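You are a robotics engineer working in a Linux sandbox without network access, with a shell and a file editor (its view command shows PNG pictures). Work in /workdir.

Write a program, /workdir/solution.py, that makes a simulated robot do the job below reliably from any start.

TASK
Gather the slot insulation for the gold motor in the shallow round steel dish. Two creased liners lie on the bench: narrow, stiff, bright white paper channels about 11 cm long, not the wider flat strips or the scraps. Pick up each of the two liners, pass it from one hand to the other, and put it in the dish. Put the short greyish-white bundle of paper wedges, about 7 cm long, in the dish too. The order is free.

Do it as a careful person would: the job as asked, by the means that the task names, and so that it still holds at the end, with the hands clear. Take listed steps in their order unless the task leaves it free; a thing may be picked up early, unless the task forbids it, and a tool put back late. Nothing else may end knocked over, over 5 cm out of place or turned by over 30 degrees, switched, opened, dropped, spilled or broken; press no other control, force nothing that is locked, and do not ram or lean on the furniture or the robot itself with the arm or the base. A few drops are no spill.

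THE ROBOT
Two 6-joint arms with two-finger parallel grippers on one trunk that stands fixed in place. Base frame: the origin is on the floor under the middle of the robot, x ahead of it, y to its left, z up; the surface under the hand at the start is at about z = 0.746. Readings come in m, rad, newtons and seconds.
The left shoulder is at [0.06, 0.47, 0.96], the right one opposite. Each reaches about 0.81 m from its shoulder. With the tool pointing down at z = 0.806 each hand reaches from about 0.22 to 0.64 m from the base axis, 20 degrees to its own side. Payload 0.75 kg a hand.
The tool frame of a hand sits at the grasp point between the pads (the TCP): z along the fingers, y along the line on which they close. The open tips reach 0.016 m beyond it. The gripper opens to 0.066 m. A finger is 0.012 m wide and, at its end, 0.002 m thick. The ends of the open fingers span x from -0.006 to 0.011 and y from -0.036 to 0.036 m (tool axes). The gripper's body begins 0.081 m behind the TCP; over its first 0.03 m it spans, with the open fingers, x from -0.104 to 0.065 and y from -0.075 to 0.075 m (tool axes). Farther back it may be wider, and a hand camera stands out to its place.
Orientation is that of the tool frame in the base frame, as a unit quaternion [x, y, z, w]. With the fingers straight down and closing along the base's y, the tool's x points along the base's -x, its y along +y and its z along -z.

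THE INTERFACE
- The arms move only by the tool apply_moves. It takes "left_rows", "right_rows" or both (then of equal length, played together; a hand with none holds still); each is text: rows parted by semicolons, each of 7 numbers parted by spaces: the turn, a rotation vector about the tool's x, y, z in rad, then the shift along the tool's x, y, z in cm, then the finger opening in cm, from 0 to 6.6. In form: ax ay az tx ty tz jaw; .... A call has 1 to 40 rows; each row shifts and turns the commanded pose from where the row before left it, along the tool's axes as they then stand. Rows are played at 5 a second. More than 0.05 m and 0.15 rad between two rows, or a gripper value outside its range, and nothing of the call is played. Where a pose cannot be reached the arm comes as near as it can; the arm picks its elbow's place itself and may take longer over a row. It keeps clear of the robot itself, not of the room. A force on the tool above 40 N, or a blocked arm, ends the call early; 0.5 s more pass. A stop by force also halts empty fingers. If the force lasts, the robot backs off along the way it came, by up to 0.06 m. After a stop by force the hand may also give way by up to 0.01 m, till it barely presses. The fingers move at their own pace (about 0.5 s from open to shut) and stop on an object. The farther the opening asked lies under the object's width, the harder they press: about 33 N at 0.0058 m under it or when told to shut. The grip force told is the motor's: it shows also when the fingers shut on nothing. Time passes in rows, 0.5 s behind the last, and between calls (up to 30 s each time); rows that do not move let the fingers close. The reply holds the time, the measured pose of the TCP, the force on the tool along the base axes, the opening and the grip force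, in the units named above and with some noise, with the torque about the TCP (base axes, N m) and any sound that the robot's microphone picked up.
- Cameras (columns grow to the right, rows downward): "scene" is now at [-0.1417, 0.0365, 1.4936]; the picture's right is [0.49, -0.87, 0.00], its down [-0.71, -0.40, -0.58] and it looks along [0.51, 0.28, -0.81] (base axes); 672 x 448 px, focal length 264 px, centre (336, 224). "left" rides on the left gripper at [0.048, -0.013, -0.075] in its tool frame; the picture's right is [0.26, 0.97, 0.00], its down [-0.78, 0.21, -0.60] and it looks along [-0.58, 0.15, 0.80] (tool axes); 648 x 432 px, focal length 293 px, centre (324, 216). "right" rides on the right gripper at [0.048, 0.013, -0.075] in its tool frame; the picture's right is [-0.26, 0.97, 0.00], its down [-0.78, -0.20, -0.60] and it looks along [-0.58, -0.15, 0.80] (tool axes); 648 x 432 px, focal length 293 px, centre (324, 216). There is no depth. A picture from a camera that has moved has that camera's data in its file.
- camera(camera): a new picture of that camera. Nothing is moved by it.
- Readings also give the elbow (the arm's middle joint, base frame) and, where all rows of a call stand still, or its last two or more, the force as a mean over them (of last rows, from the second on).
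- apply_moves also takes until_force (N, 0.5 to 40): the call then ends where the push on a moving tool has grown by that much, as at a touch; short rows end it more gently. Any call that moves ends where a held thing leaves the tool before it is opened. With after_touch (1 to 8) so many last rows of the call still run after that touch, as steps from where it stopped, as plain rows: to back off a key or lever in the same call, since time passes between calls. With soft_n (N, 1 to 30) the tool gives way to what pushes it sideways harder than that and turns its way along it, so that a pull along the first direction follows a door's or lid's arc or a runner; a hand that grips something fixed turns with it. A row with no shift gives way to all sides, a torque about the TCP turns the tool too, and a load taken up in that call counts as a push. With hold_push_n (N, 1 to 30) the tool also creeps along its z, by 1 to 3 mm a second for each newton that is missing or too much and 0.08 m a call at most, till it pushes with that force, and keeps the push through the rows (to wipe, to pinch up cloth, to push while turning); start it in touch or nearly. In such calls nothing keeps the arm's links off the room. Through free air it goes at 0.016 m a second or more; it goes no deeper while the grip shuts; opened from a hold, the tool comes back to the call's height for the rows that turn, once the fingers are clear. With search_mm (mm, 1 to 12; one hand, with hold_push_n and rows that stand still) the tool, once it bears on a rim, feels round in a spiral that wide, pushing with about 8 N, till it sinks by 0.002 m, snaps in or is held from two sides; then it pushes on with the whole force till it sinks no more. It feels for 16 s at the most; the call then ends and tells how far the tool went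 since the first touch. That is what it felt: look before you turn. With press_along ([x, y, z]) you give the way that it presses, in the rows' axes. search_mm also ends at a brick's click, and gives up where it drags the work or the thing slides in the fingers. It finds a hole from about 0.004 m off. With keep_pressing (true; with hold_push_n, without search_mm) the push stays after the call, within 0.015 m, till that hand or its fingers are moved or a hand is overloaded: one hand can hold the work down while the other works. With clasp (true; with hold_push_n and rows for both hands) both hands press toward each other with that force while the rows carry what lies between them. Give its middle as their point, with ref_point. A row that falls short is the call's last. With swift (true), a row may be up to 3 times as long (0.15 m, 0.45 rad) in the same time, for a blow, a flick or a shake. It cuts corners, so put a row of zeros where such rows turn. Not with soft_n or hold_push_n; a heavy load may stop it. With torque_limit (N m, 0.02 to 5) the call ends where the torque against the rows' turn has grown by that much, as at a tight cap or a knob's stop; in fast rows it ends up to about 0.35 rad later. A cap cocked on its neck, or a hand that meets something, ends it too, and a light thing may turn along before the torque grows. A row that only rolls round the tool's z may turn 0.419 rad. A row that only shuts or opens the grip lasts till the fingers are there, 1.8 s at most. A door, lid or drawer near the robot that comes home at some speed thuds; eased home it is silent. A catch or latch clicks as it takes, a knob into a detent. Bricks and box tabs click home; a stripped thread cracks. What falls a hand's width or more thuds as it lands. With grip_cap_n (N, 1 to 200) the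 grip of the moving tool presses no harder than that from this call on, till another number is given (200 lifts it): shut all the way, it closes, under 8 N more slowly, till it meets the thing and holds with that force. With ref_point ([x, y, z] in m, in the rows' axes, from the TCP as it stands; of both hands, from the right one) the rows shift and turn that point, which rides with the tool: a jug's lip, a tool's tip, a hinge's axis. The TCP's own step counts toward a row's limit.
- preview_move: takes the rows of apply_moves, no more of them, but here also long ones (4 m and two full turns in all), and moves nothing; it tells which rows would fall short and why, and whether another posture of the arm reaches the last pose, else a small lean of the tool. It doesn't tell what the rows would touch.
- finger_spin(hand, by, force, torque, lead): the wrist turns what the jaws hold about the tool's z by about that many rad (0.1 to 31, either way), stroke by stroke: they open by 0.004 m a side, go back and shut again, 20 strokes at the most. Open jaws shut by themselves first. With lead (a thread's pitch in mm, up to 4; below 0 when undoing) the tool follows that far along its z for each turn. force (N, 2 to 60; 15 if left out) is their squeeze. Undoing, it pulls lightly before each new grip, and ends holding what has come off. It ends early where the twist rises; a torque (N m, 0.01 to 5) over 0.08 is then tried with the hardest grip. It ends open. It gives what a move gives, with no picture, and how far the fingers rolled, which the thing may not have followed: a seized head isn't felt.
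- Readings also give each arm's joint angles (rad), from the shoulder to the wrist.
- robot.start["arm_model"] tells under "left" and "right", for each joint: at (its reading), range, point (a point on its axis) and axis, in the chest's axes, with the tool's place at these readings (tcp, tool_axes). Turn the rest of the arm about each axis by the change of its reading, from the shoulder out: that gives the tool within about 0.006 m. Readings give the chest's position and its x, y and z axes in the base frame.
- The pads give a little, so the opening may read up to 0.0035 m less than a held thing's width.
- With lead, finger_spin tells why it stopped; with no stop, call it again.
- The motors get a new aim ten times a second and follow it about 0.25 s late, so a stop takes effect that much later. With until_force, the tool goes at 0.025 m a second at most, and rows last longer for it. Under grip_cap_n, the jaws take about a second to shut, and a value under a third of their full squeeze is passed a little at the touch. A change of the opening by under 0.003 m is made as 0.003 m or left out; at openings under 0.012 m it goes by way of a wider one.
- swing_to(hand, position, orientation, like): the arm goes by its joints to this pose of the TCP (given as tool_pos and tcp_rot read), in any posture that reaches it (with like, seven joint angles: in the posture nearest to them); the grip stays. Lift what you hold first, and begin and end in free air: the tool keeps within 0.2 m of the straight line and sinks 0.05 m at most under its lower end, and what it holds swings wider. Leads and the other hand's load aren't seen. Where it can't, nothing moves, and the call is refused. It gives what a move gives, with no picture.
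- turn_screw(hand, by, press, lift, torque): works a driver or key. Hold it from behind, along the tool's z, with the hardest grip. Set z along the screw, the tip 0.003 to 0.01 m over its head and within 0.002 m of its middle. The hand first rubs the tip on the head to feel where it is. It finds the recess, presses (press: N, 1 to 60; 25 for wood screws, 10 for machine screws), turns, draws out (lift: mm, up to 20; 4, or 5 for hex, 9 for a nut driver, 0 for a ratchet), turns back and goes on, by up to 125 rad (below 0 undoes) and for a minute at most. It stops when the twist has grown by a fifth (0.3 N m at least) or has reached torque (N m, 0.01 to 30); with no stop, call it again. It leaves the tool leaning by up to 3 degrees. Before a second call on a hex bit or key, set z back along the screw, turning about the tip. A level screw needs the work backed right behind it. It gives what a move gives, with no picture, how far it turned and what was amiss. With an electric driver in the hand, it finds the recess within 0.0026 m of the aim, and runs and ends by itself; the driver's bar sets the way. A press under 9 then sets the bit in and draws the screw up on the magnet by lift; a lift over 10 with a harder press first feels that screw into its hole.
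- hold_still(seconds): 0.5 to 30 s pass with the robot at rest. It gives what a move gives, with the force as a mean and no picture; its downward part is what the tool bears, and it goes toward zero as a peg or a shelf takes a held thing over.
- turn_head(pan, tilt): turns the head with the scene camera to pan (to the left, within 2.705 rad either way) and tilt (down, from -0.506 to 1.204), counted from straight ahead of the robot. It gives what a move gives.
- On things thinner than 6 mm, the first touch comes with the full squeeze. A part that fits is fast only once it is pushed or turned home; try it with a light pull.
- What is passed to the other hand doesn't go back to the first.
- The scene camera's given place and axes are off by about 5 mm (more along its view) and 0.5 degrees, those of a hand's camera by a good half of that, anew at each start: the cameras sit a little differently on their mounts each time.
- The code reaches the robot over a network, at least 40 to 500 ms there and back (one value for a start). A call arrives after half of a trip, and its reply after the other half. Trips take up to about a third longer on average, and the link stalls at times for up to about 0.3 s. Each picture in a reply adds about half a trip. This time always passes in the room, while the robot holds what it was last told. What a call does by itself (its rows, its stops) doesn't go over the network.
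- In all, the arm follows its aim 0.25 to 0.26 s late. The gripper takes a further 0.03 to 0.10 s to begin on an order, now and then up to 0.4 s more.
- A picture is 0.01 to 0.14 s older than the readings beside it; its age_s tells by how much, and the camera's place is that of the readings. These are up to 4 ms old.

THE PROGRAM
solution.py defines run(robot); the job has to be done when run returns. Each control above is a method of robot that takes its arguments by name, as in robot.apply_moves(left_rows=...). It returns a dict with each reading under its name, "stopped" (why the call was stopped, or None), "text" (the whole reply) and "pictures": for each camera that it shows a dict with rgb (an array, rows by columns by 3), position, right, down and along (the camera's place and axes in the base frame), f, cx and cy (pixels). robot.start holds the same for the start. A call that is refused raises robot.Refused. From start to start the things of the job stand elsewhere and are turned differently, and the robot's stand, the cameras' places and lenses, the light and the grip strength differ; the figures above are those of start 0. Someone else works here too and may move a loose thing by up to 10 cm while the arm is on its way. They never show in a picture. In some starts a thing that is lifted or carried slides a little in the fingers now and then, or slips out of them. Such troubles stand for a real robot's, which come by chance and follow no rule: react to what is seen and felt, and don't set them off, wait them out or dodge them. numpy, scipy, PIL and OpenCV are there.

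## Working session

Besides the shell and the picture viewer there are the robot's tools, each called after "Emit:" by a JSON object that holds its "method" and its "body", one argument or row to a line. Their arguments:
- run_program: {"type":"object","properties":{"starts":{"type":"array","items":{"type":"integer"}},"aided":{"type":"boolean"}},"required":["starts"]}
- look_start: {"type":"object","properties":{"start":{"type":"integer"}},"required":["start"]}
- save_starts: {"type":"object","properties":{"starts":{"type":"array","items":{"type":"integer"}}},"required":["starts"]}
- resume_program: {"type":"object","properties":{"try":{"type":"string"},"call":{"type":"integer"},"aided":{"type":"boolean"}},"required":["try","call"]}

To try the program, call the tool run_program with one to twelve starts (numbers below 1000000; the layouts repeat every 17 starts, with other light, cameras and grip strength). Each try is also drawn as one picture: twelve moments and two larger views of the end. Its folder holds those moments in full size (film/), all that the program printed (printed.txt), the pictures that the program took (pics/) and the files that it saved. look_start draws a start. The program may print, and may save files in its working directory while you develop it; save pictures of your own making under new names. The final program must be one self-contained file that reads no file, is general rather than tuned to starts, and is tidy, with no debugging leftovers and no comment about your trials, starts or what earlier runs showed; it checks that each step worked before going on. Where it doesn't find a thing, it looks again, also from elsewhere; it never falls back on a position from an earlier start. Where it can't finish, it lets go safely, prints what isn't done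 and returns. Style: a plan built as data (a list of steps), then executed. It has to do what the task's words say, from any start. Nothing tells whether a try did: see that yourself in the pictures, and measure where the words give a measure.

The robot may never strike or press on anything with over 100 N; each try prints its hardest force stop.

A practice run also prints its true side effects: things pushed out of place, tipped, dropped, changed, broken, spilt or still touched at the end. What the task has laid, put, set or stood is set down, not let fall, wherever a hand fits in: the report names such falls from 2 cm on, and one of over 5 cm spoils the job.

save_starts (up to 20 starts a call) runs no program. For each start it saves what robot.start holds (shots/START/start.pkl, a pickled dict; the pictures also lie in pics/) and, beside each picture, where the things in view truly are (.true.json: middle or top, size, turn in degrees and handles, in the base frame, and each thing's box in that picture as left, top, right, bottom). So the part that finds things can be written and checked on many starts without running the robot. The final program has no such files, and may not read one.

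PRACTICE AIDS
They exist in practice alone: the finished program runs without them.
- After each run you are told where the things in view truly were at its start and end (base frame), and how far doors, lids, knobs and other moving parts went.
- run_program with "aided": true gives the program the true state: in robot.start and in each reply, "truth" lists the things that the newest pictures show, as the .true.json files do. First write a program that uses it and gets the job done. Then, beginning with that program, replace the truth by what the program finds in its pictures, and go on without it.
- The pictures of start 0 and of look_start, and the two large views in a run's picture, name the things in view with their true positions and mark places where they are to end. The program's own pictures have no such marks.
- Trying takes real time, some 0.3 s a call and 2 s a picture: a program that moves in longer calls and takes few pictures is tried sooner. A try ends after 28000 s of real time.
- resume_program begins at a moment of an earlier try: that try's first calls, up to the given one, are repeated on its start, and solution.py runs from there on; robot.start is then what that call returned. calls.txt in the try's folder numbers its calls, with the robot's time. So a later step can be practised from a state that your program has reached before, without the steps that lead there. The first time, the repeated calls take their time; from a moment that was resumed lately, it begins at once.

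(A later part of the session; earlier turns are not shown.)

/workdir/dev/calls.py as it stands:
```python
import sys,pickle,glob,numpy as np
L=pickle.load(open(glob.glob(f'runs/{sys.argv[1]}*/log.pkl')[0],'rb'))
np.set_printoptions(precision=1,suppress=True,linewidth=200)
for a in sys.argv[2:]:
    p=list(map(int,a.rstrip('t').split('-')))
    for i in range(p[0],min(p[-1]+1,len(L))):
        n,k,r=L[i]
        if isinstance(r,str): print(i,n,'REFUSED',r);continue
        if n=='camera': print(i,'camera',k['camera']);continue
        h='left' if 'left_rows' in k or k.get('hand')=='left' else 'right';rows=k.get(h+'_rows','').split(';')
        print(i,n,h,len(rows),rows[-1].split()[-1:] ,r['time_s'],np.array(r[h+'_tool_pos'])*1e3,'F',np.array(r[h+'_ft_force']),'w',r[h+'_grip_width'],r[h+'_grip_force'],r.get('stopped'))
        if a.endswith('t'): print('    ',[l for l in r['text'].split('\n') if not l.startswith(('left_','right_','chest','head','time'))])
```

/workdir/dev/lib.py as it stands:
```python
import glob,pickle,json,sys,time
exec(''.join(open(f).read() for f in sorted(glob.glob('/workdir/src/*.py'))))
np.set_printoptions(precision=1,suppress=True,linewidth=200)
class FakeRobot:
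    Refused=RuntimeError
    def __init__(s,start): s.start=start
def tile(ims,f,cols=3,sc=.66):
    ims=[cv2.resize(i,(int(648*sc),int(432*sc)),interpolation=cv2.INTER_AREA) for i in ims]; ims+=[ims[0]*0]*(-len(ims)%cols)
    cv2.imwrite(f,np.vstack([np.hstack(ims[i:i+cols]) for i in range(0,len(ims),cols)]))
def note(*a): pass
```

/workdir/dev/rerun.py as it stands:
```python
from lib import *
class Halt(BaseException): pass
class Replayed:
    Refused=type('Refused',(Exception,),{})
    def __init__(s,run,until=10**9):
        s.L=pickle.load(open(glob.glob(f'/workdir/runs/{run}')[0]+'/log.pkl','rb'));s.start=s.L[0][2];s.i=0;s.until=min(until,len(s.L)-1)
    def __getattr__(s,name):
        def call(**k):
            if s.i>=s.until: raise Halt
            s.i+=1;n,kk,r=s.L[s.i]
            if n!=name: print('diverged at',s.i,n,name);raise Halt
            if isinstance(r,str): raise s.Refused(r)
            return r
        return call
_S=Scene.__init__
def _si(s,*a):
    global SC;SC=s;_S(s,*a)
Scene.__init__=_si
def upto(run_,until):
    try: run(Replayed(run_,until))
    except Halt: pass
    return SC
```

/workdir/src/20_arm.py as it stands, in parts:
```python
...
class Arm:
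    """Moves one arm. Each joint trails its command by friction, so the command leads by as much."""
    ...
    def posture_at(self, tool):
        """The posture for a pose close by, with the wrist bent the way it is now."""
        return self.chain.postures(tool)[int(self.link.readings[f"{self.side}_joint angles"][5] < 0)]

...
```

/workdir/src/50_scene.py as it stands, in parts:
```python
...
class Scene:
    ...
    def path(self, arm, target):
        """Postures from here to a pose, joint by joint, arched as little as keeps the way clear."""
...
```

Emit:
{"method": "run_program", "body": {
  "starts": [3,45,6,39,38,49,26,2],
  "aided": true
}}

```text
start 3: the program ran to its end; ended at 385 s after 207 calls; force stops 0; side effects: none; picture: runs/017_start3/film.png
truly, at the start (base frame, m): creased slot liner middle [0.357, 0.262, 0.761], turned -147.0 degrees; steel parts dish middle [0.52, 0.125, 0.778], turned -10.0 degrees; creased slot liner middle [0.352, 0.055, 0.761], turned -82.0 degrees; short wedge bundle middle [0.42, -0.115, 0.764], turned 89.0 degrees; open varnish can middle [0.563, -0.225, 0.842], turned 109.0 degrees; paper scrap middle [0.583, -0.033, 0.758], turned 89.0 degrees; paper offcut middle [0.603, -0.005, 0.758], its own corners [[0.589, 0.001, 0.758], [0.591, -0.015, 0.758], [0.617, -0.012, 0.758], [0.615, 0.004, 0.758]], 100% lying open; red wire offcut middle [0.633, -0.086, 0.759], turned 89.0 degrees; paper scrap middle [0.539, 0.44, 0.759], turned 89.0 degrees; white wire offcut middle [0.535, -0.345, 0.759], turned 89.0 degrees; flat steel bar middle [0.595, -0.328, 0.763], turned 143.0 degrees
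truly, at the end (base frame, m): creased slot liner middle [0.522, 0.114, 0.774], turned 71.0 degrees; steel parts dish middle [0.521, 0.125, 0.778], turned -10.0 degrees; creased slot liner middle [0.528, 0.134, 0.774], turned -112.0 degrees; short wedge bundle middle [0.525, 0.115, 0.786], turned -158.0 degrees; flat liner blank middle [0.429, -0.48, 0.758], its own corners [[0.449, -0.425, 0.758], [0.415, -0.423, 0.758], [0.409, -0.535, 0.758], [0.443, -0.537, 0.758]], 100% lying open; flat liner blank middle [0.426, -0.615, 0.758], its own corners [[0.442, -0.558, 0.758], [0.408, -0.559, 0.758], [0.411, -0.671, 0.758], [0.445, -0.67, 0.758]], 100% lying open; wooden tamping stick middle [0.541, -0.479, 0.764], turned 73.0 degrees; white wire offcut middle [0.535, -0.345, 0.759], turned 89.0 degrees; open varnish can middle [0.563, -0.225, 0.842], turned 109.0 degrees; flux tin lid middle [0.656, -0.59, 0.812], turned -111.0 degrees; flat steel bar middle [0.595, -0.328, 0.763], turned 143.0 degrees
Both liners and the wedge bundle are in the dish.

start 45: the program ran to its end; ended at 380 s after 197 calls; force stops 0; side effects: none; picture: runs/017_start45/film.png
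truly, at the start (base frame, m): creased slot liner middle [0.507, 0.173, 0.754], turned 101.0 degrees; steel parts dish middle [0.59, 0.041, 0.771], turned 80.0 degrees; creased slot liner middle [0.349, 0.124, 0.754], turned -138.0 degrees; short wedge bundle middle [0.526, -0.097, 0.757], turned 85.0 degrees; open varnish can middle [0.661, -0.217, 0.836], turned 105.0 degrees; white wire offcut middle [0.625, -0.335, 0.752], turned 85.0 degrees; paper scrap middle [0.695, -0.028, 0.751], turned 85.0 degrees; red wire offcut middle [0.74, -0.084, 0.752], turned 85.0 degrees; flat liner blank middle [0.51, -0.462, 0.751], its own corners [[0.533, -0.409, 0.751], [0.5, -0.405, 0.751], [0.486, -0.516, 0.751], [0.519, -0.52, 0.751]], 100% lying open
truly, at the end (base frame, m): creased slot liner middle [0.583, 0.053, 0.767], turned 130.0 degrees; steel parts dish middle [0.59, 0.042, 0.771], turned 80.0 degrees; creased slot liner middle [0.599, 0.031, 0.767], turned -50.0 degrees; short wedge bundle middle [0.574, 0.031, 0.778], turned 130.0 degrees; flat liner blank middle [0.51, -0.462, 0.751], its own corners [[0.533, -0.409, 0.751], [0.5, -0.405, 0.751], [0.486, -0.516, 0.751], [0.519, -0.52, 0.751]], 100% lying open; flat liner blank middle [0.497, -0.597, 0.751], its own corners [[0.516, -0.542, 0.751], [0.482, -0.54, 0.751], [0.478, -0.652, 0.751], [0.512, -0.653, 0.751]], 100% lying open; wooden tamping stick middle [0.621, -0.47, 0.757], turned 69.0 degrees
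Setback in hand_over: the liner is not where the right hand looked for it
Both liners and the wedge bundle are in the dish.

start 6: the program ran to its end; ended at 350 s after 166 calls; force stops 0; side effects: none; picture: runs/017_start6/film.png
truly, at the start (base frame, m): creased slot liner middle [0.35, 0.123, 0.759], turned 68.0 degrees; steel parts dish middle [0.535, 0.083, 0.776], turned -19.0 degrees; creased slot liner middle [0.357, 0.055, 0.759], turned 90.0 degrees; short wedge bundle middle [0.524, -0.173, 0.762], turned 87.0 degrees; open varnish can middle [0.663, -0.288, 0.84], turned 107.0 degrees; paper scrap middle [0.689, -0.097, 0.756], turned 87.0 degrees; paper offcut middle [0.71, -0.07, 0.756], its own corners [[0.696, -0.063, 0.756], [0.698, -0.079, 0.756], [0.723, -0.077, 0.756], [0.722, -0.061, 0.756]], 100% lying open
truly, at the end (base frame, m): creased slot liner middle [0.529, 0.082, 0.778], turned 159.0 degrees; steel parts dish middle [0.536, 0.083, 0.776], turned -19.0 degrees; creased slot liner middle [0.543, 0.102, 0.772], turned 70.0 degrees; short wedge bundle middle [0.524, 0.068, 0.787], turned 143.0 degrees; flat liner blank middle [0.521, -0.538, 0.756], its own corners [[0.543, -0.484, 0.756], [0.509, -0.481, 0.756], [0.499, -0.593, 0.756], [0.533, -0.596, 0.756]], 100% lying open; flat liner blank middle [0.514, -0.673, 0.756], its own corners [[0.531, -0.617, 0.756], [0.497, -0.617, 0.756], [0.496, -0.729, 0.756], [0.53, -0.729, 0.756]], 100% lying open; wooden tamping stick middle [0.633, -0.542, 0.762], turned 71.0 degrees; white wire offcut middle [0.631, -0.407, 0.757], turned 87.0 degrees
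Both liners and the wedge bundle are in the dish.

start 39: the program ran to its end; ended at 466 s after 263 calls; force stops 0; side effects: drift was pushed out of place; drift is still touched; picture: runs/017_start39/film.png
truly, at the start (base frame, m): creased slot liner middle [0.477, 0.166, 0.744], turned -109.0 degrees; steel parts dish middle [0.573, 0.019, 0.762], turned -137.0 degrees; creased slot liner middle [0.325, 0.091, 0.744], turned 178.0 degrees; short wedge bundle middle [0.419, -0.113, 0.748], turned 50.0 degrees; open varnish can middle [0.46, -0.289, 0.826], turned 70.0 degrees; paper scrap middle [0.597, -0.153, 0.741], turned 50.0 degrees; white wire offcut middle [0.364, -0.365, 0.742], turned 50.0 degrees; red wire offcut middle [0.602, -0.225, 0.742], turned 50.0 degrees; paper offcut middle [0.63, -0.144, 0.741], its own corners [[0.623, -0.13, 0.741], [0.615, -0.144, 0.741], [0.636, -0.157, 0.741], [0.645, -0.144, 0.741]], 100% lying open; flat steel bar middle [0.42, -0.39, 0.746], turned 104.0 degrees; flat liner blank middle [0.196, -0.403, 0.741], its own corners [[0.246, -0.373, 0.741], [0.221, -0.35, 0.741], [0.146, -0.433, 0.741], [0.171, -0.456, 0.741]], 100% lying open
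truly, at the end (base frame, m): creased slot liner middle [0.571, 0.021, 0.768], turned -1.0 degrees; steel parts dish middle [0.573, 0.019, 0.762], turned -137.0 degrees; creased slot liner middle [0.58, 0.03, 0.758], turned 45.0 degrees; short wedge bundle middle [0.548, 0.0, 0.779], turned 126.0 degrees; flat steel bar middle [0.415, -0.389, 0.804], turned 104.0 degrees; white wire offcut middle [0.364, -0.365, 0.742], turned 50.0 degrees; wooden tamping stick middle [0.283, -0.473, 0.748], turned 34.0 degrees; flat liner blank middle [0.196, -0.403, 0.741], its own corners [[0.246, -0.373, 0.741], [0.221, -0.35, 0.741], [0.146, -0.433, 0.741], [0.171, -0.456, 0.741]], 100% lying open; open varnish can middle [0.46, -0.288, 0.826], turned 70.0 degrees; cotton tape bobbin middle [0.504, -0.479, 0.777], turned 9.0 degrees; spiral notebook middle [0.374, -0.616, 0.799], turned 122.0 degrees; flux tin lid middle [0.303, -0.631, 0.795], turned -150.0 degrees; solder flux tin middle [0.303, -0.631, 0.77], turned -150.0 degrees; binding tape offcut middle [0.557, -0.591, 0.742], its own corners [[0.526, -0.58, 0.741], [0.525, -0.59, 0.741], [0.588, -0.601, 0.742], [0.588, -0.592, 0.742]], 100% lying open; wooden block middle [0.619, -0.516, 0.786], turned 103.0 degrees; pale green sleeve middle [0.487, -0.693, 0.744]
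Setback in put_in_dish: the liner did not get down into the dish
Setback in put_in_dish: stopped in row 3 (right hand): the held thing left the tool; the commanded pose is now the measured one
Setback in put_in_dish: there is no clear way for the right hand
Setback in put_in_dish: there is no clear way for the right hand
Setback in put_in_dish: there is no clear way for the right hand
Setback in put_in_dish: there is no clear way for the right hand
Setback in put_in_dish: there is no clear way for the right hand
Setback in put_in_dish: there is no clear way for the right hand
Setback in put_in_dish: there is no clear way for the right hand
Setback in put_in_dish: there is no clear way for the right hand
Setback in put_in_dish: there is no clear way for the right hand
Setback in put_in_dish: there is no clear way for the right hand
Setback in lay_on_bench: there is no clear way for the right hand
Not put in the dish: wedge bundle.

start 38: the program ran to its end; ended at 457 s after 218 calls; force stops 0; side effects: none; picture: runs/017_start38/film.png
truly, at the start (base frame, m): creased slot liner middle [0.583, -0.394, 0.762], turned -50.0 degrees; steel parts dish middle [0.661, -0.644, 0.779], turned 116.0 degrees; creased slot liner middle [0.46, -0.513, 0.762], turned 32.0 degrees; short wedge bundle middle [0.509, -0.738, 0.765], turned 46.0 degrees
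truly, at the end (base frame, m): creased slot liner middle [0.661, -0.655, 0.775], turned -98.0 degrees; steel parts dish middle [0.661, -0.644, 0.779], turned 116.0 degrees; creased slot liner middle [0.666, -0.631, 0.775], turned 82.0 degrees; short wedge bundle middle [0.659, -0.642, 0.787], turned 72.0 degrees
Both liners and the wedge bundle are in the dish.

start 49: the program ran to its end; ended at 496 s after 227 calls; force stops 0; side effects: none; picture: runs/017_start49/film.png
truly, at the start (base frame, m): creased slot liner middle [0.362, 0.814, 0.763], turned -75.0 degrees; steel parts dish middle [0.568, 0.761, 0.78], turned 19.0 degrees; creased slot liner middle [0.509, 0.617, 0.763], turned -115.0 degrees; short wedge bundle middle [0.664, 0.625, 0.766], turned 139.0 degrees
truly, at the end (base frame, m): creased slot liner middle [0.56, 0.771, 0.776], turned -40.0 degrees; steel parts dish middle [0.568, 0.761, 0.78], turned 19.0 degrees; creased slot liner middle [0.577, 0.755, 0.776], turned -40.0 degrees; short wedge bundle middle [0.569, 0.761, 0.788], turned 140.0 degrees
Setback in put_in_dish: the left arm fell short
Both liners and the wedge bundle are in the dish.

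start 26: the program ran to its end; ended at 1299 s after 515 calls; force stops 0; side effects: drift tipped; drift was pushed out of place; picture: runs/017_start26/film.png
truly, at the start (base frame, m): creased slot liner middle [0.423, 0.225, 0.751], turned -116.0 degrees; steel parts dish middle [0.43, 0.014, 0.768], turned 16.0 degrees; creased slot liner middle [0.26, -0.029, 0.751], turned 60.0 degrees; short wedge bundle middle [0.422, -0.137, 0.754], turned 89.0 degrees; open varnish can middle [0.564, -0.247, 0.832], turned 109.0 degrees; paper scrap middle [0.585, -0.056, 0.748], turned 89.0 degrees; paper offcut middle [0.605, -0.028, 0.747], its own corners [[0.591, -0.022, 0.747], [0.593, -0.038, 0.747], [0.618, -0.035, 0.747], [0.616, -0.019, 0.747]], 100% lying open; red wire offcut middle [0.634, -0.109, 0.749], turned 89.0 degrees; white wire offcut middle [0.537, -0.367, 0.748], turned 89.0 degrees; flat steel bar middle [0.597, -0.351, 0.752], turned 143.0 degrees
truly, at the end (base frame, m): creased slot liner middle [0.443, 0.002, 0.764], turned -46.0 degrees; steel parts dish middle [0.43, 0.014, 0.768], turned 16.0 degrees; creased slot liner middle [0.423, 0.022, 0.764], turned -50.0 degrees; short wedge bundle middle [0.413, 0.015, 0.775], turned 158.0 degrees; flat liner blank middle [0.428, -0.638, 0.748], its own corners [[0.443, -0.581, 0.747], [0.409, -0.582, 0.747], [0.413, -0.694, 0.747], [0.447, -0.693, 0.747]], 100% lying open; flat liner blank middle [0.431, -0.503, 0.748], its own corners [[0.451, -0.448, 0.747], [0.417, -0.446, 0.747], [0.411, -0.558, 0.747], [0.445, -0.559, 0.747]], 100% lying open
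Setback in confirm: a wedge bundle lies beside the dish
Setback in pick_up: the wedge bundle is not where the left hand looked for it
Setback in pick_up: the wedge bundle is not where the left hand looked for it
Setback in pick_up: the wedge bundle is not where the left hand looked for it
Setback in pick_up: the wedge bundle is not where the left hand looked for it
Setback in pick_up: the wedge bundle is not where the left hand looked for it
Setback in pick_up: the wedge bundle is not where the left hand looked for it
Setback in pick_up: the wedge bundle is not where the left hand looked for it
Setback in pick_up: the wedge bundle is not where the right hand looked for it
Setback in pick_up: the wedge bundle is not where the left hand looked for it
Setback in pick_up: stopped in row 6 (right hand): the held thing left the tool; the commanded pose is now the measured one
Setback in put_in_dish: the wedge bundle did not get down into the dish
Not put in the dish: wedge bundle.

start 2: the program ran to its end; ended at 368 s after 198 calls; force stops 0; side effects: none; picture: runs/017_start2/film.png
truly, at the start (base frame, m): creased slot liner middle [0.396, 0.18, 0.761], turned -52.0 degrees; steel parts dish middle [0.577, 0.087, 0.778], turned 102.0 degrees; creased slot liner middle [0.376, -0.127, 0.761], turned 63.0 degrees; short wedge bundle middle [0.477, -0.143, 0.764], turned 90.0 degrees; open varnish can middle [0.621, -0.25, 0.842], turned 110.0 degrees
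truly, at the end (base frame, m): creased slot liner middle [0.572, 0.076, 0.774], turned -120.0 degrees; steel parts dish middle [0.577, 0.087, 0.778], turned 102.0 degrees; creased slot liner middle [0.585, 0.098, 0.774], turned 57.0 degrees; short wedge bundle middle [0.577, 0.087, 0.785], turned -130.0 degrees; flat liner blank middle [0.493, -0.508, 0.758], its own corners [[0.512, -0.452, 0.757], [0.478, -0.451, 0.757], [0.474, -0.563, 0.757], [0.508, -0.564, 0.757]], 100% lying open; flat liner blank middle [0.492, -0.643, 0.758], its own corners [[0.507, -0.586, 0.757], [0.473, -0.588, 0.757], [0.478, -0.699, 0.757], [0.512, -0.698, 0.757]], 100% lying open; wooden tamping stick middle [0.605, -0.505, 0.764], turned 74.0 degrees; white wire offcut middle [0.596, -0.37, 0.759], turned 90.0 degrees; open varnish can middle [0.621, -0.25, 0.842], turned 110.0 degrees
Both liners and the wedge bundle are in the dish.
```

```bash
cd /workdir; grep -n "survey \|SETBACK\|placed\|plan\|s p\|s h\|lower" runs/017_start39/notes.txt | cut -c1-170 | head -48; echo; grep "survey \|wedge " runs/017_start26/notes.txt | cut -c1-150 | grep -v SETB| head -44
```

```text
5:  6 survey 0 dish [562.2  14.9 763. ] can [ 450.2 -289.1  750. ] [467.6 160. ] [318.3  86.8] [ 415.5 -116.7]
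6:  6 plan 1 3.45
7:  6 plan 0 3.85
8:  6 plan 2 5.21
9:  6 5s pick_up right 1
14: 18 lower [ 1.1  0.  -0.3] lag 0.0 Fz 4.0 5.0
18: 21 47s hand_over left 1
28: 37 86s put_in_dish left 1
34: 56 lower [ 2.  -2.2 32.1] lag 33.0 Fz 4.6 5.5
35: 56 placed [  9.2  -6.2 -25.8] wanted [ 7.1 -8.4 -3.7] [-39.2 -22.7  49.7 -12.8  22.1  11.3]
36: 56 SETBACK the liner did not get down into the dish
39: 63 survey 0 dish [561.7  13.2 762.2] can [ 450.2 -289.1  750. ] [466.4 160.7] [ 416.5 -117.6]
40: 63 plan 1 2.4
41: 63 plan 0 3.78
42: 63 plan 2 5.14
43: 63 120s put_in_dish left 1
49: 83 lower [ 3.4 -1.8 17.2] lag 33.0 Fz 2.7 5.5
50: 83 placed [ -4.8   9.  -11. ] wanted [-8.4  7.1 -3.7] [-39.1 -20.8  49.2 -27.5  23.1  30.1]
52: 88 174s pick_up left 0
57: 99 lower [0.3 0.3 0.3] lag 0.0 Fz 6.2 5.5
61:102 195s hand_over right 0
71:119 238s put_in_dish right 0
77:132 lower [ 1.4  0.1 14. ] lag 0.0 Fz 8.7 5.0
78:132 placed [  1.5  -0.1 -15.2] wanted [  0.    0.  -11.1] [ 44.9 -17.   38.3  -4.6  31.2   9.3]
80:137 268s pick_up right 2
85:158 lower [1.  1.  1.2] lag 8.19 Fz 9.9 5.0
89:161 305s put_in_dish right 2
94:177 SETBACK stopped in row 3 (right hand): the held thing left the tool; the commanded pose is now the measured one
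98:187 survey 0 dish [561.4  15.5 763. ] can [ 449.4 -288.5  750. ] [ 321.4 -412.5]
99:187 plan 2 5.87
100:187 345s pick_up right 2
105:201 lower [ 0.7 -0.6  1.3] lag 0.0 Fz 20.0 7.8
109:204 374s put_in_dish right 2
110:204 SETBACK there is no clear way for the right hand
113:211 survey 0 dish [561.3  15.6 763. ] can [ 449.4 -288.5  750. ]
114:211 plan 2 3.51
115:211 382s put_in_dish right 2
116:211 SETBACK there is no clear way for the right hand
119:217 survey 0 dish [562.   16.7 762.6] can [ 449.4 -288.5  750. ]
120:217 plan 2 3.78
121:217 391s put_in_dish right 2
122:217 SETBACK there is no clear way for the right hand
125:223 survey 0 dish [559.2  15.7 764.2] can [ 449.4 -288.5  750. ]
126:223 plan 2 4.06
127:223 401s put_in_dish right 2
128:223 SETBACK there is no clear way for the right hand
131:229 survey 0 dish [559.2  15.6 764.3] can [ 449.4 -288.5  750. ]
132:229 plan 2 4.21

  6 survey 0 dish [424.2  21.6 763.2] can [ 552.2 -242.4  750. ] [415.4 231.9] [254.8 -21.4] [ 421.6 -128.7]
104 #23 wedge ok 0.85 d [ 6.2 -4.2 -6. ] r [-0.2  0.2  2.8] skew [-0.  -1.1 -0.9] sz [-0.8  2.5] play [-0.  0. -0.]
106 #24 wedge ok 0.77 d [ 8.2 -5.3 -4.7] r [-0.4  0.1  2.8] skew [ 0.5 -2.1 -1.3] sz [-0.9  4.1] play [ 0.2 -0.   0. ]
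109 #25 wedge ok 0.73 d [ 6.1 -4.4 -4.7] r [-0.3  0.3  2.4] skew [ 0.1 -1.4 -1.3] sz [-1.9  4. ] play [-0.6 -0.2  0.2]
121 #26 wedge ok 0.73 d [ 2.8 -4.6 -3.9] r [0.3 0.8 2.3] skew [ 0.4 -0.5 -1.4] sz [-2.9  3.4] play [-1.3  0.6  0.7]
124 #27 wedge ok 0.75 d [ 3.  -4.5 -4.3] r [0.4 0.7 2.1] skew [ 0.4 -0.4 -1.5] sz [-3.2  3.8] play [-0.1 -0.4 -0.1]
134 #28 wedge ok 0.81 d [ 2.3 -4.6 -4.1] r [0.7 0.9 2.2] skew [ 0.4 -0.3 -1.4] sz [-3.5  3.9] play [-0.4  0.5  0.5]
171 survey 0 dish [423.7  21.8 763.2] can [ 551.7 -242.2  750. ] [511.   46.5]
173 #32 wedge NO 0.44 d [-42.2   7.9  40.8] r [ 0.1 -0.8  5.8] skew [-3.1  4.6 -0.9] sz [1.4 5.4] play [0.1 0.1 0.3]
183 survey 0 dish [422.4  21.3 764.1] can [ 550.4 -242.7  750. ] [510.8  46.3]
185 #33 wedge NO 0.45 d [-23.   -9.5  -8.3] r [ 0.  -0.   2.4] skew [ 1.2  0.2 -0.4] sz [-0.6 -2.7] play [ 0.  -0.1 -0.1]
194 survey 0 dish [422.1  21.8 764.1] can [ 550.1 -242.2  750. ] [511.1  46. ]
196 #34 wedge NO 0.39 d [-31.9  -6.3   9.3] r [-0.  -0.2  7.2] skew [-2.1  0.8 -1.8] sz [0.4 2.3] play [0.  0.1 0.1]
205 survey 0 dish [422.2  21.7 764.2] can [ 550.2 -242.3  750. ] [511.   46.2]
207 #35 wedge NO 0.42 d [-21.   -9.6  -5. ] r [0.  0.  2.4] skew [ 1.2  0.3 -0.4] sz [-0.3 -2.2] play [ 0.  -0.1 -0. ]
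216 survey 0 dish [422.3  21.3 764.1] can [ 550.3 -242.7  750. ] None
220 survey 1 dish [422.3  21.3 764.1] can [ 550.3 -242.7  750. ] None
224 survey 2 dish [422.3  21.3 764.1] can [ 558.3 -242.7  750. ] None
228 survey 3 dish [422.3  21.3 764.1] can [ 558.3 -242.7  750. ] None
232 survey 4 dish [422.3  21.3 764.1] can [ 558.3 -242.7  750. ] None
236 survey 5 dish [422.3  21.3 764.1] can [ 558.3 -242.7  750. ] None
240 survey 6 dish [422.3  21.3 764.1] can [ 558.3 -242.7  750. ] None
244 survey 7 dish [422.3  21.3 764.1] can [ 558.3 -242.7  750. ] [538.3  27.3]
246 #36 wedge NO 0.46 d [ 17.9 -26.3  25.6] r [-0.3  0.  -5.2] skew [1.8 3.4 0.5] sz [ 0.1 -0. ] play [ 0.2 -0.   0.1]
256 survey 0 dish [425.   21.4 762.2] can [ 553.  -242.6  750. ] None
258 survey 1 dish [425.   21.4 762.2] can [ 553.  -242.6  750. ] None
260 survey 2 dish [425.   21.4 762.2] can [ 561.  -242.6  750. ] None
264 survey 3 dish [425.   21.4 762.2] can [ 561.  -242.6  750. ] None
268 survey 4 dish [425.   21.4 762.2] can [ 561.  -242.6  750. ] None
272 survey 5 dish [425.   21.4 762.2] can [ 561.  -242.6  750. ] None
276 survey 6 dish [425.   21.4 762.2] can [ 561.  -242.6  750. ] [531.9  79.7]
278 #37 wedge NO 0.0 d [0. 0. 0.] r [0. 0. 0.] skew [0. 0. 0.] sz [0. 0.] play [0. 0. 0.]
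287 survey 0 dish [425.1  21.5 762.7] can [ 553.1 -242.5  750. ] None
289 survey 1 dish [425.1  21.5 762.7] can [ 553.1 -242.5  750. ] None
291 survey 2 dish [425.1  21.5 762.7] can [ 561.1 -242.5  750. ] None
295 survey 3 dish [425.1  21.5 762.7] can [ 561.1 -242.5  750. ] None
299 survey 4 dish [425.1  21.5 762.7] can [ 561.1 -242.5  750. ] None
303 survey 5 dish [425.1  21.5 762.7] can [ 561.1 -242.5  750. ] None
307 survey 6 dish [425.1  21.5 762.7] can [ 561.1 -242.5  750. ] [530.9  80.3]
309 #38 wedge NO 0.46 d [  6.2 -50.7  26.8] r [-0.2  0.3  7. ] skew [-2.2  2.9 -1.7] sz [-0.2 -1.2] play [0.2 0.1 0.1]
319 survey 0 dish [424.9  21.7 762.4] can [ 552.9 -242.3  750. ] None
321 survey 1 dish [424.9  21.7 762.4] can [ 552.9 -242.3  750. ] None
323 survey 2 dish [424.9  21.7 762.4] can [ 560.9 -242.3  750. ] None
327 survey 3 dish [424.9  21.7 762.4] can [ 560.9 -242.3  750. ] None
```

```bash
cd /workdir; python3 dev/calls.py 017_start39 44-56 169-177 | cut -c1-130; sed -n '29,33p;81,93p;101,104p' runs/017_start39/notes.txt | cut -c1-140;  grep "wedge ok" runs/017_start26/notes.txt | tail -9 | cut -c1-130
```

```text
44 camera left
45 apply_moves left 4 ['0.000000'] 99.8 [577.1  26.4 793. ] F [ 2.3 -3.6  4.5] w 0.014 15.9 None
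46 apply_moves left 3 ['0.000000'] 101.0 [577.1  26.4 793. ] F [ 2.7 -2.9  4.6] w 0.014 16.1 None
47 apply_moves left 3 ['0.000000'] 102.2 [577.1  26.4 793. ] F [ 2.9 -3.4  5. ] w 0.014 16.2 None
48 apply_moves left 3 ['0.000000'] 103.4 [577.1  26.4 793. ] F [ 1.2 -2.1  5. ] w 0.014 15.2 None
49 apply_moves left 3 ['0.000000'] 104.6 [577.1  26.4 793. ] F [ 2.4 -3.3  4.7] w 0.014 15.8 None
50 apply_moves left 3 ['0.000000'] 105.8 [577.1  26.4 793. ] F [ 2.4 -2.3  4.9] w 0.014 15.8 None
51 apply_moves left 3 ['0.000000'] 107.0 [577.1  26.4 793. ] F [ 1.4 -2.5  5.3] w 0.014 16.0 None
52 apply_moves left 3 ['0.000000'] 108.2 [577.1  26.4 792.9] F [ 2.1 -3.7  4.7] w 0.014 15.9 None
53 apply_moves left 3 ['0.000000'] 109.3 [577.1  26.4 792.9] F [ 1.8 -2.8  5.5] w 0.014 15.7 None
54 apply_moves left 3 ['0.000000'] 110.6 [577.1  26.4 792.9] F [ 2.9 -2.8  4.7] w 0.014 15.6 None
55 apply_moves left 3 ['0.000000'] 111.7 [577.1  26.4 792.9] F [ 1.1 -3.3  4.4] w 0.014 15.9 None
56 apply_moves left 3 ['0.000000'] 112.9 [577.1  26.4 792.9] F [ 2.9 -3.3  4.6] w 0.014 15.9 None
169 apply_moves right 3 ['0.000000'] 319.2 [546.4   7.6 806.5] F [ 1.2 -0.2  4.6] w 0.0202 15.3 None
170 apply_moves right 3 ['0.000000'] 320.4 [545.8   6.4 800.6] F [-3.  -2.5  5.3] w 0.0202 15.9 None
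171 apply_moves right 3 ['0.000000'] 321.6 [548.6   6.7 798.5] F [-21.6 -19.6   5.9] w 0.0202 15.2 None
172 apply_moves right 3 ['0.000000'] 322.8 [548.9   6.9 796.5] F [-0.9 -1.7  5.4] w 0.0202 16.0 None
173 apply_moves right 3 ['0.000000'] 323.9 [548.2   7.2 793.7] F [-16.9 -17.6   4.7] w 0.0202 15.9 None
174 apply_moves right 3 ['0.000000'] 325.1 [547.7   7.7 790.3] F [-20.1 -23.1   4.1] w 0.0202 15.1 None
175 apply_moves right 3 ['0.000000'] 326.3 [548.6   6.9 789.1] F [-4.4 -4.1  4.6] w 0.0202 15.3 None
176 apply_moves right 3 ['0.000000'] 327.5 [548.3   7.1 786.7] F [-1.7 -2.9  4.9] w 0.0202 15.9 None
177 apply_moves right 3 ['0.000000'] 329.3 [546.1   9.1 781.1] F [2.7 4.3 0.2] w 0.0148 13.6 stopped in row 3 (right hand): the he
 38 travel left arch 0.08 off [ 1.1 -2.   2.6] [-42.1 -54.3  83.9   3.4  24.2  -5. ]
 39 #8 dish ok 0.96 d [7.1 1.2 0.9] r [-0.3  0.1  0. ] skew [-0.3  2.   0.5] sz [ 0.1 -1.3] play [ 0. -0. -0.]
 40 #9 liner ok 0.92 d [-2.7 -0.1  1.2] r [-3.9  2.1 -0.9] skew [ 0. -0.  0.] sz [-0.   7.8] play [ 0.   0.9 -0.1]
 42 #10 dish ok 0.94 d [ 8.7  1.3 -2. ] r [-0.1  0.2 -0. ] skew [-0.5  2.4 -0.6] sz [0.2 1.5] play [-0.  -0.1 -0.2]
 44 #11 dish ok 0.92 d [ 9.7  1.5 -2.3] r [ 0.2  0.4 -0. ] skew [-0.8  2.3 -0.6] sz [0.4 2.3] play [ 0.1 -0.5 -0.2]
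138 travel right arch 0.16 off [ 0.2  2.9 -0.5] [ 66.8 -33.8  60.1 -35.   77.8 118.9]
139 #27 wedge ok 0.86 d [ 7.4  7.9 -7.3] r [-0.1  0.5  1.1] skew [ 0.6 -2.7 -0.4] sz [-0.7  2.9] play [-0. -0. -0.]
141 #28 wedge ok 0.78 d [ 5.6  4.4 -9.1] r [-0.3  0.4  2.2] skew [ 2.4 -2.2 -0.6] sz [-0.9  3.1] play [ 0.   0.2 -0. ]
144 #29 wedge ok 0.77 d [ 1.6  9.3 -8.1] r [-0.5  1.8  2.3] skew [ 1.9 -0.8 -0.2] sz [-2.6  1.3] play [-1.6  0.  -0.2]
158 lower [1.  1.  1.2] lag 8.19 Fz 9.9 5.0
159 #30 wedge ok 0.76 d [ 1.4  8.8 -7.1] r [-0.7  1.4  1.9] skew [ 2.3 -1.4 -1. ] sz [-2.8  0.1] play [0.8 0.3 0.2]
159 touch [ 0.1  2.  -0.1] grip [  0. -30.   0.]
160 closed right 20.2 15.7
161 305s put_in_dish right 2
162 travel right arch 0.0 off [ 1.7 -2.8 -2.2] [ 45.6 -53.5  74.1  -4.6  39.8   8.3]
163 #31 dish ok 0.96 d [ 9.7  6.9 -2.5] r [0.3 0.1 0. ] skew [ 0.6  1.9 -0.4] sz [ 0.  -2.3] play [ 0.  0. -0.]
165 #32 dish ok 0.95 d [ 7.3 11.  -1.8] r [ 0.2 -0.  -0. ] skew [-0.5  1.6 -1.5] sz [ 0.5 -3.2] play [ 0.  -0.1 -0.1]
167 #33 dish ok 0.89 d [ 7.  11.6 -2. ] r [ 0.3 -0.2 -0. ] skew [-0.6  1.6 -1.5] sz [ 0.6 -3.3] play [-0.1 -0.3 -0.1]
188 travel right arch 0.0 off [1.3 0.7 0.9] [  16.7 -103.1  151.    -9.9   19.4   17.1]
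189 #34 wedge ok 0.79 d [12.1  2.6 -4.7] r [-0.   0.1 -2.8] skew [ 0.4 -0.5  0.6] sz [-0.4 -1.4] play [ 0. -0. -0.]
191 #35 wedge ok 0.77 d [ 6.2  3.7 -5.1] r [ 0.   0.2 -3.6] skew [-0.4  1.7  0.6] sz [-0.9 -2.1] play [-0.3 -0.1  0. ]
194 #36 wedge ok 0.74 d [ 5.9  5.8 -5.6] r [ 0.2 -0.  -5.1] skew [-1.4  1.9 -0.1] sz [-0.9 -1.3] play [ 0.1 -0.9 -0.1]
412 #44 wedge ok 0.82 d [-33.4 -38.   -4.4] r [ -0.2  -0.1 -11.3] skew [-1.2  0.4 -1.4] sz [ 1.2 -0.5] play [-0.2  0.4 -0.2]
446 #45 wedge ok 0.92 d [-31.8 -35.9 -10.8] r [-0.   0.1 -2.9] skew [ 0.3 -2.2  0.5] sz [-0.3  3.2] play [-0.1  0.  -0. ]
448 #46 wedge ok 0.78 d [-31.3 -35.7  -5. ] r [ 0.6  0.5 -3. ] skew [ 0.4 -4.2 -0.1] sz [-1.2  2.9] play [0.3 0.3 0.4]
451 #47 wedge ok 0.8 d [-30.9 -32.   -7.9] r [ 0.6  0.1 -5.1] skew [-1.6 -3.9 -1.4] sz [-1.8  6.3] play [ 0.3 -0.7 -0. ]
458 #48 wedge ok 0.69 d [-31.5 -32.9  -7.7] r [ 0.9  0.3 -4.9] skew [-1.4 -3.4 -1.5] sz [-2.4  6.7] play [-0.6  0.2  0.3]
461 #49 wedge ok 0.76 d [-31.4 -32.8  -8. ] r [ 0.8  0.2 -4.9] skew [-1.4 -3.3 -1.5] sz [-2.7  7. ] play [ 0.1 -0.1 -0.1]
468 #50 wedge ok 0.68 d [-31.6 -33.1  -7.8] r [ 0.9  0.1 -4.9] skew [-1.3 -3.2 -1.5] sz [-3.1  7.1] play [-0.3  0.2  0.4]
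471 #51 wedge ok 0.73 d [-31.5 -33.   -8. ] r [ 1.1  0.  -4.9] skew [-1.4 -3.1 -1.5] sz [-3.2  7.4] play [ 0.2 -0.   0.1]
476 #52 wedge ok 0.69 d [-31.8 -33.3  -7.7] r [ 1.   0.  -4.8] skew [-1.3 -3.  -1.5] sz [-3.5  7.4] play [-0.5  0.1  0.5]
```

```bash
cd /workdir; cat > /tmp/a.py <<'E'
import sys;sys.path.insert(0,'/workdir/dev')
from rerun import *
import lib
f0=Arm.follow
def f(s,P):
    b=s.posture;i=s.link.robot.i+1
    try: f0(s,P)
    finally:
        if i in R: print(i,'want',(P[-1]-b)*1e3,'got',(s.posture-b)*1e3,'lead',(s.posture_at(s.command)-s.posture)*1e3,np.degrees(b).round() if i==R[0] else '')
Arm.follow=f
R=list(map(int,sys.argv[2:]));upto(sys.argv[1],R[-1])
E
python3 /tmp/a.py 017_start39 43 45 46 47 48 52 56 & (grep -B6 -A1 SETBACK runs/017_start49/notes.txt | cut -c1-150;  grep -B7 SETBACK runs/017_start45/notes.txt | cut -c1-150; grep -B6 SETBACK runs/015_start21/notes.txt | cut -c1-150) ; wait
```

```text
 61 #14 liner ok 0.97 d [-3.5  3.4 -7. ] r [-0.2  0.3 -0.2] skew [ 1.8  1.  -1.7] sz [-0.  24.9] play [-0.2 -0.2 -0.3]
 66 #15 liner ok 0.91 d [-2.3  1.1 -6.9] r [ 0.9 -1.3  0.6] skew [ 1.9  0.7 -1.2] sz [-0.1 28. ] play [-0.   0.2  0.6]
 68 take [-0.6 -0.6  0.2] [ 0.1 -0.1 -0.1]
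 69 closed left 14.0 16.0
 72 travel right arch 0.0 off [-0.6  1.7  0.2] [  0.3 -95.9  92.9   0.1  92.6   0.4]
 73 171s put_in_dish left 1
 74 SETBACK the left arm fell short
 74 176s withdraw
 19 closed left 13.9 16.0
 20 44s hand_over right 0
 20 meet [380. 100. 970.] 30.0 lean -36.0
 21 travel left arch 0.0 off [ 1.   0.5 -2.8] [-34.  -61.3 121.2  29.7 -62.6  75.5]
 22 travel right arch 0.0 off [-1.  -0.3 -6. ] [ 44.6 -47.3  95.3 -62.3 -66.7 127.4]
 23 #5 liner ok 0.79 d [22.9 28.1 23. ] r [0.5 3.5 1.7] skew [ 0.  -1.7 -0.1] sz [ -0.  -42.9] play [ 0.1 -0.1 -0.1]
 25 #6 liner NO 0.51 d [38.1 15.1 31.8] r [ 0.3 -4.2  1.3] skew [-6.8 -7.5  1. ] sz [ -0.1 -38.4] play [ 0.6 -0.2  0.8]
 25 SETBACK the liner is not where the right hand looked for it
 77 travel left arch 0.0 off [-1.  -0.7 -0.3] [-38.1 -60.2 116.7  51.2 -65.9  64.7]
 78 #19 liner NO 0.39 d [-3.2 -0.  -1.2] r [ 0.  -1.4  0.7] skew [-0.  0. -0.] sz [-0.   1.4] play [0.  0.5 0.1]
 79 travel right arch 0.08 off [-0.6 -0.2  0.5] [ 51.8 -58.7 116.4 -45.  -66.4 111.9]
 80 #20 liner ok 0.97 d [  7.8 -25.9   7.2] r [1.9 3.1 4.6] skew [-1.3 -0.9 -2. ] sz [-0.1  1.4] play [ 0.  -0.   0.1]
 82 #21 liner ok 0.92 d [ 12.1 -15.8  12. ] r [3.2 3.3 2.4] skew [-3.5  1.4 -4. ] sz [-0.7 10.2] play [ 1.1 -1.2 -0.4]
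 84 #22 liner NO 0.88 d [ 13.8 -12.1  10.8] r [5.8 2.8 3.8] skew [-3.6  1.5 -2.6] sz [-0.6 14.8] play [ 0.1  0.1 -1.4]
 84 SETBACK the liner is not where the right hand looked for it
43 want [  6.6  67.1   0.  -47.3 -76.   74. ] got [  7.1  68.5 -14.4 -45.  -63.6  70.7] lead [  3.9  -8.3  -1.1 -15.2 -15.7  17.6] [-40. -29.  50.  -9.  28.   6.]
45 want [  1.   34.7   0.1 -16.4 -34.2  21.6] got [  0.9  33.3   2.1 -26.6 -41.2  28.4] lead [ 3.9 -6.5 -3.1 -4.4 -5.   9.9] 
46 want [0. 0. 0. 0. 0. 0.] got [0. 0. 0. 0. 0. 0.] lead [ 3.9 -6.5 -3.1 -4.4 -5.   9.9] 
47 want [0. 0. 0. 0. 0. 0.] got [0. 0. 0. 0. 0. 0.] lead [ 3.9 -6.5 -3.1 -4.4 -5.   9.9] 
48 want [0. 0. 0. 0. 0. 0.] got [0. 0. 0. 0. 0. 0.] lead [ 3.9 -6.5 -3.1 -4.4 -5.   9.9] 
52 want [0. 0. 0. 0. 0. 0.] got [ 0.   0.2 -0.  -0.1 -0.2  0.1] lead [ 4.  -6.7 -3.  -4.3 -4.9  9.8] 
56 want [0. 0. 0. 0. 0. 0.] got [0. 0. 0. 0. 0. 0.] lead [ 4.1 -6.7 -3.  -4.3 -4.9  9.8] 
Setback in put_in_dish: the liner did not get down into the dish
```

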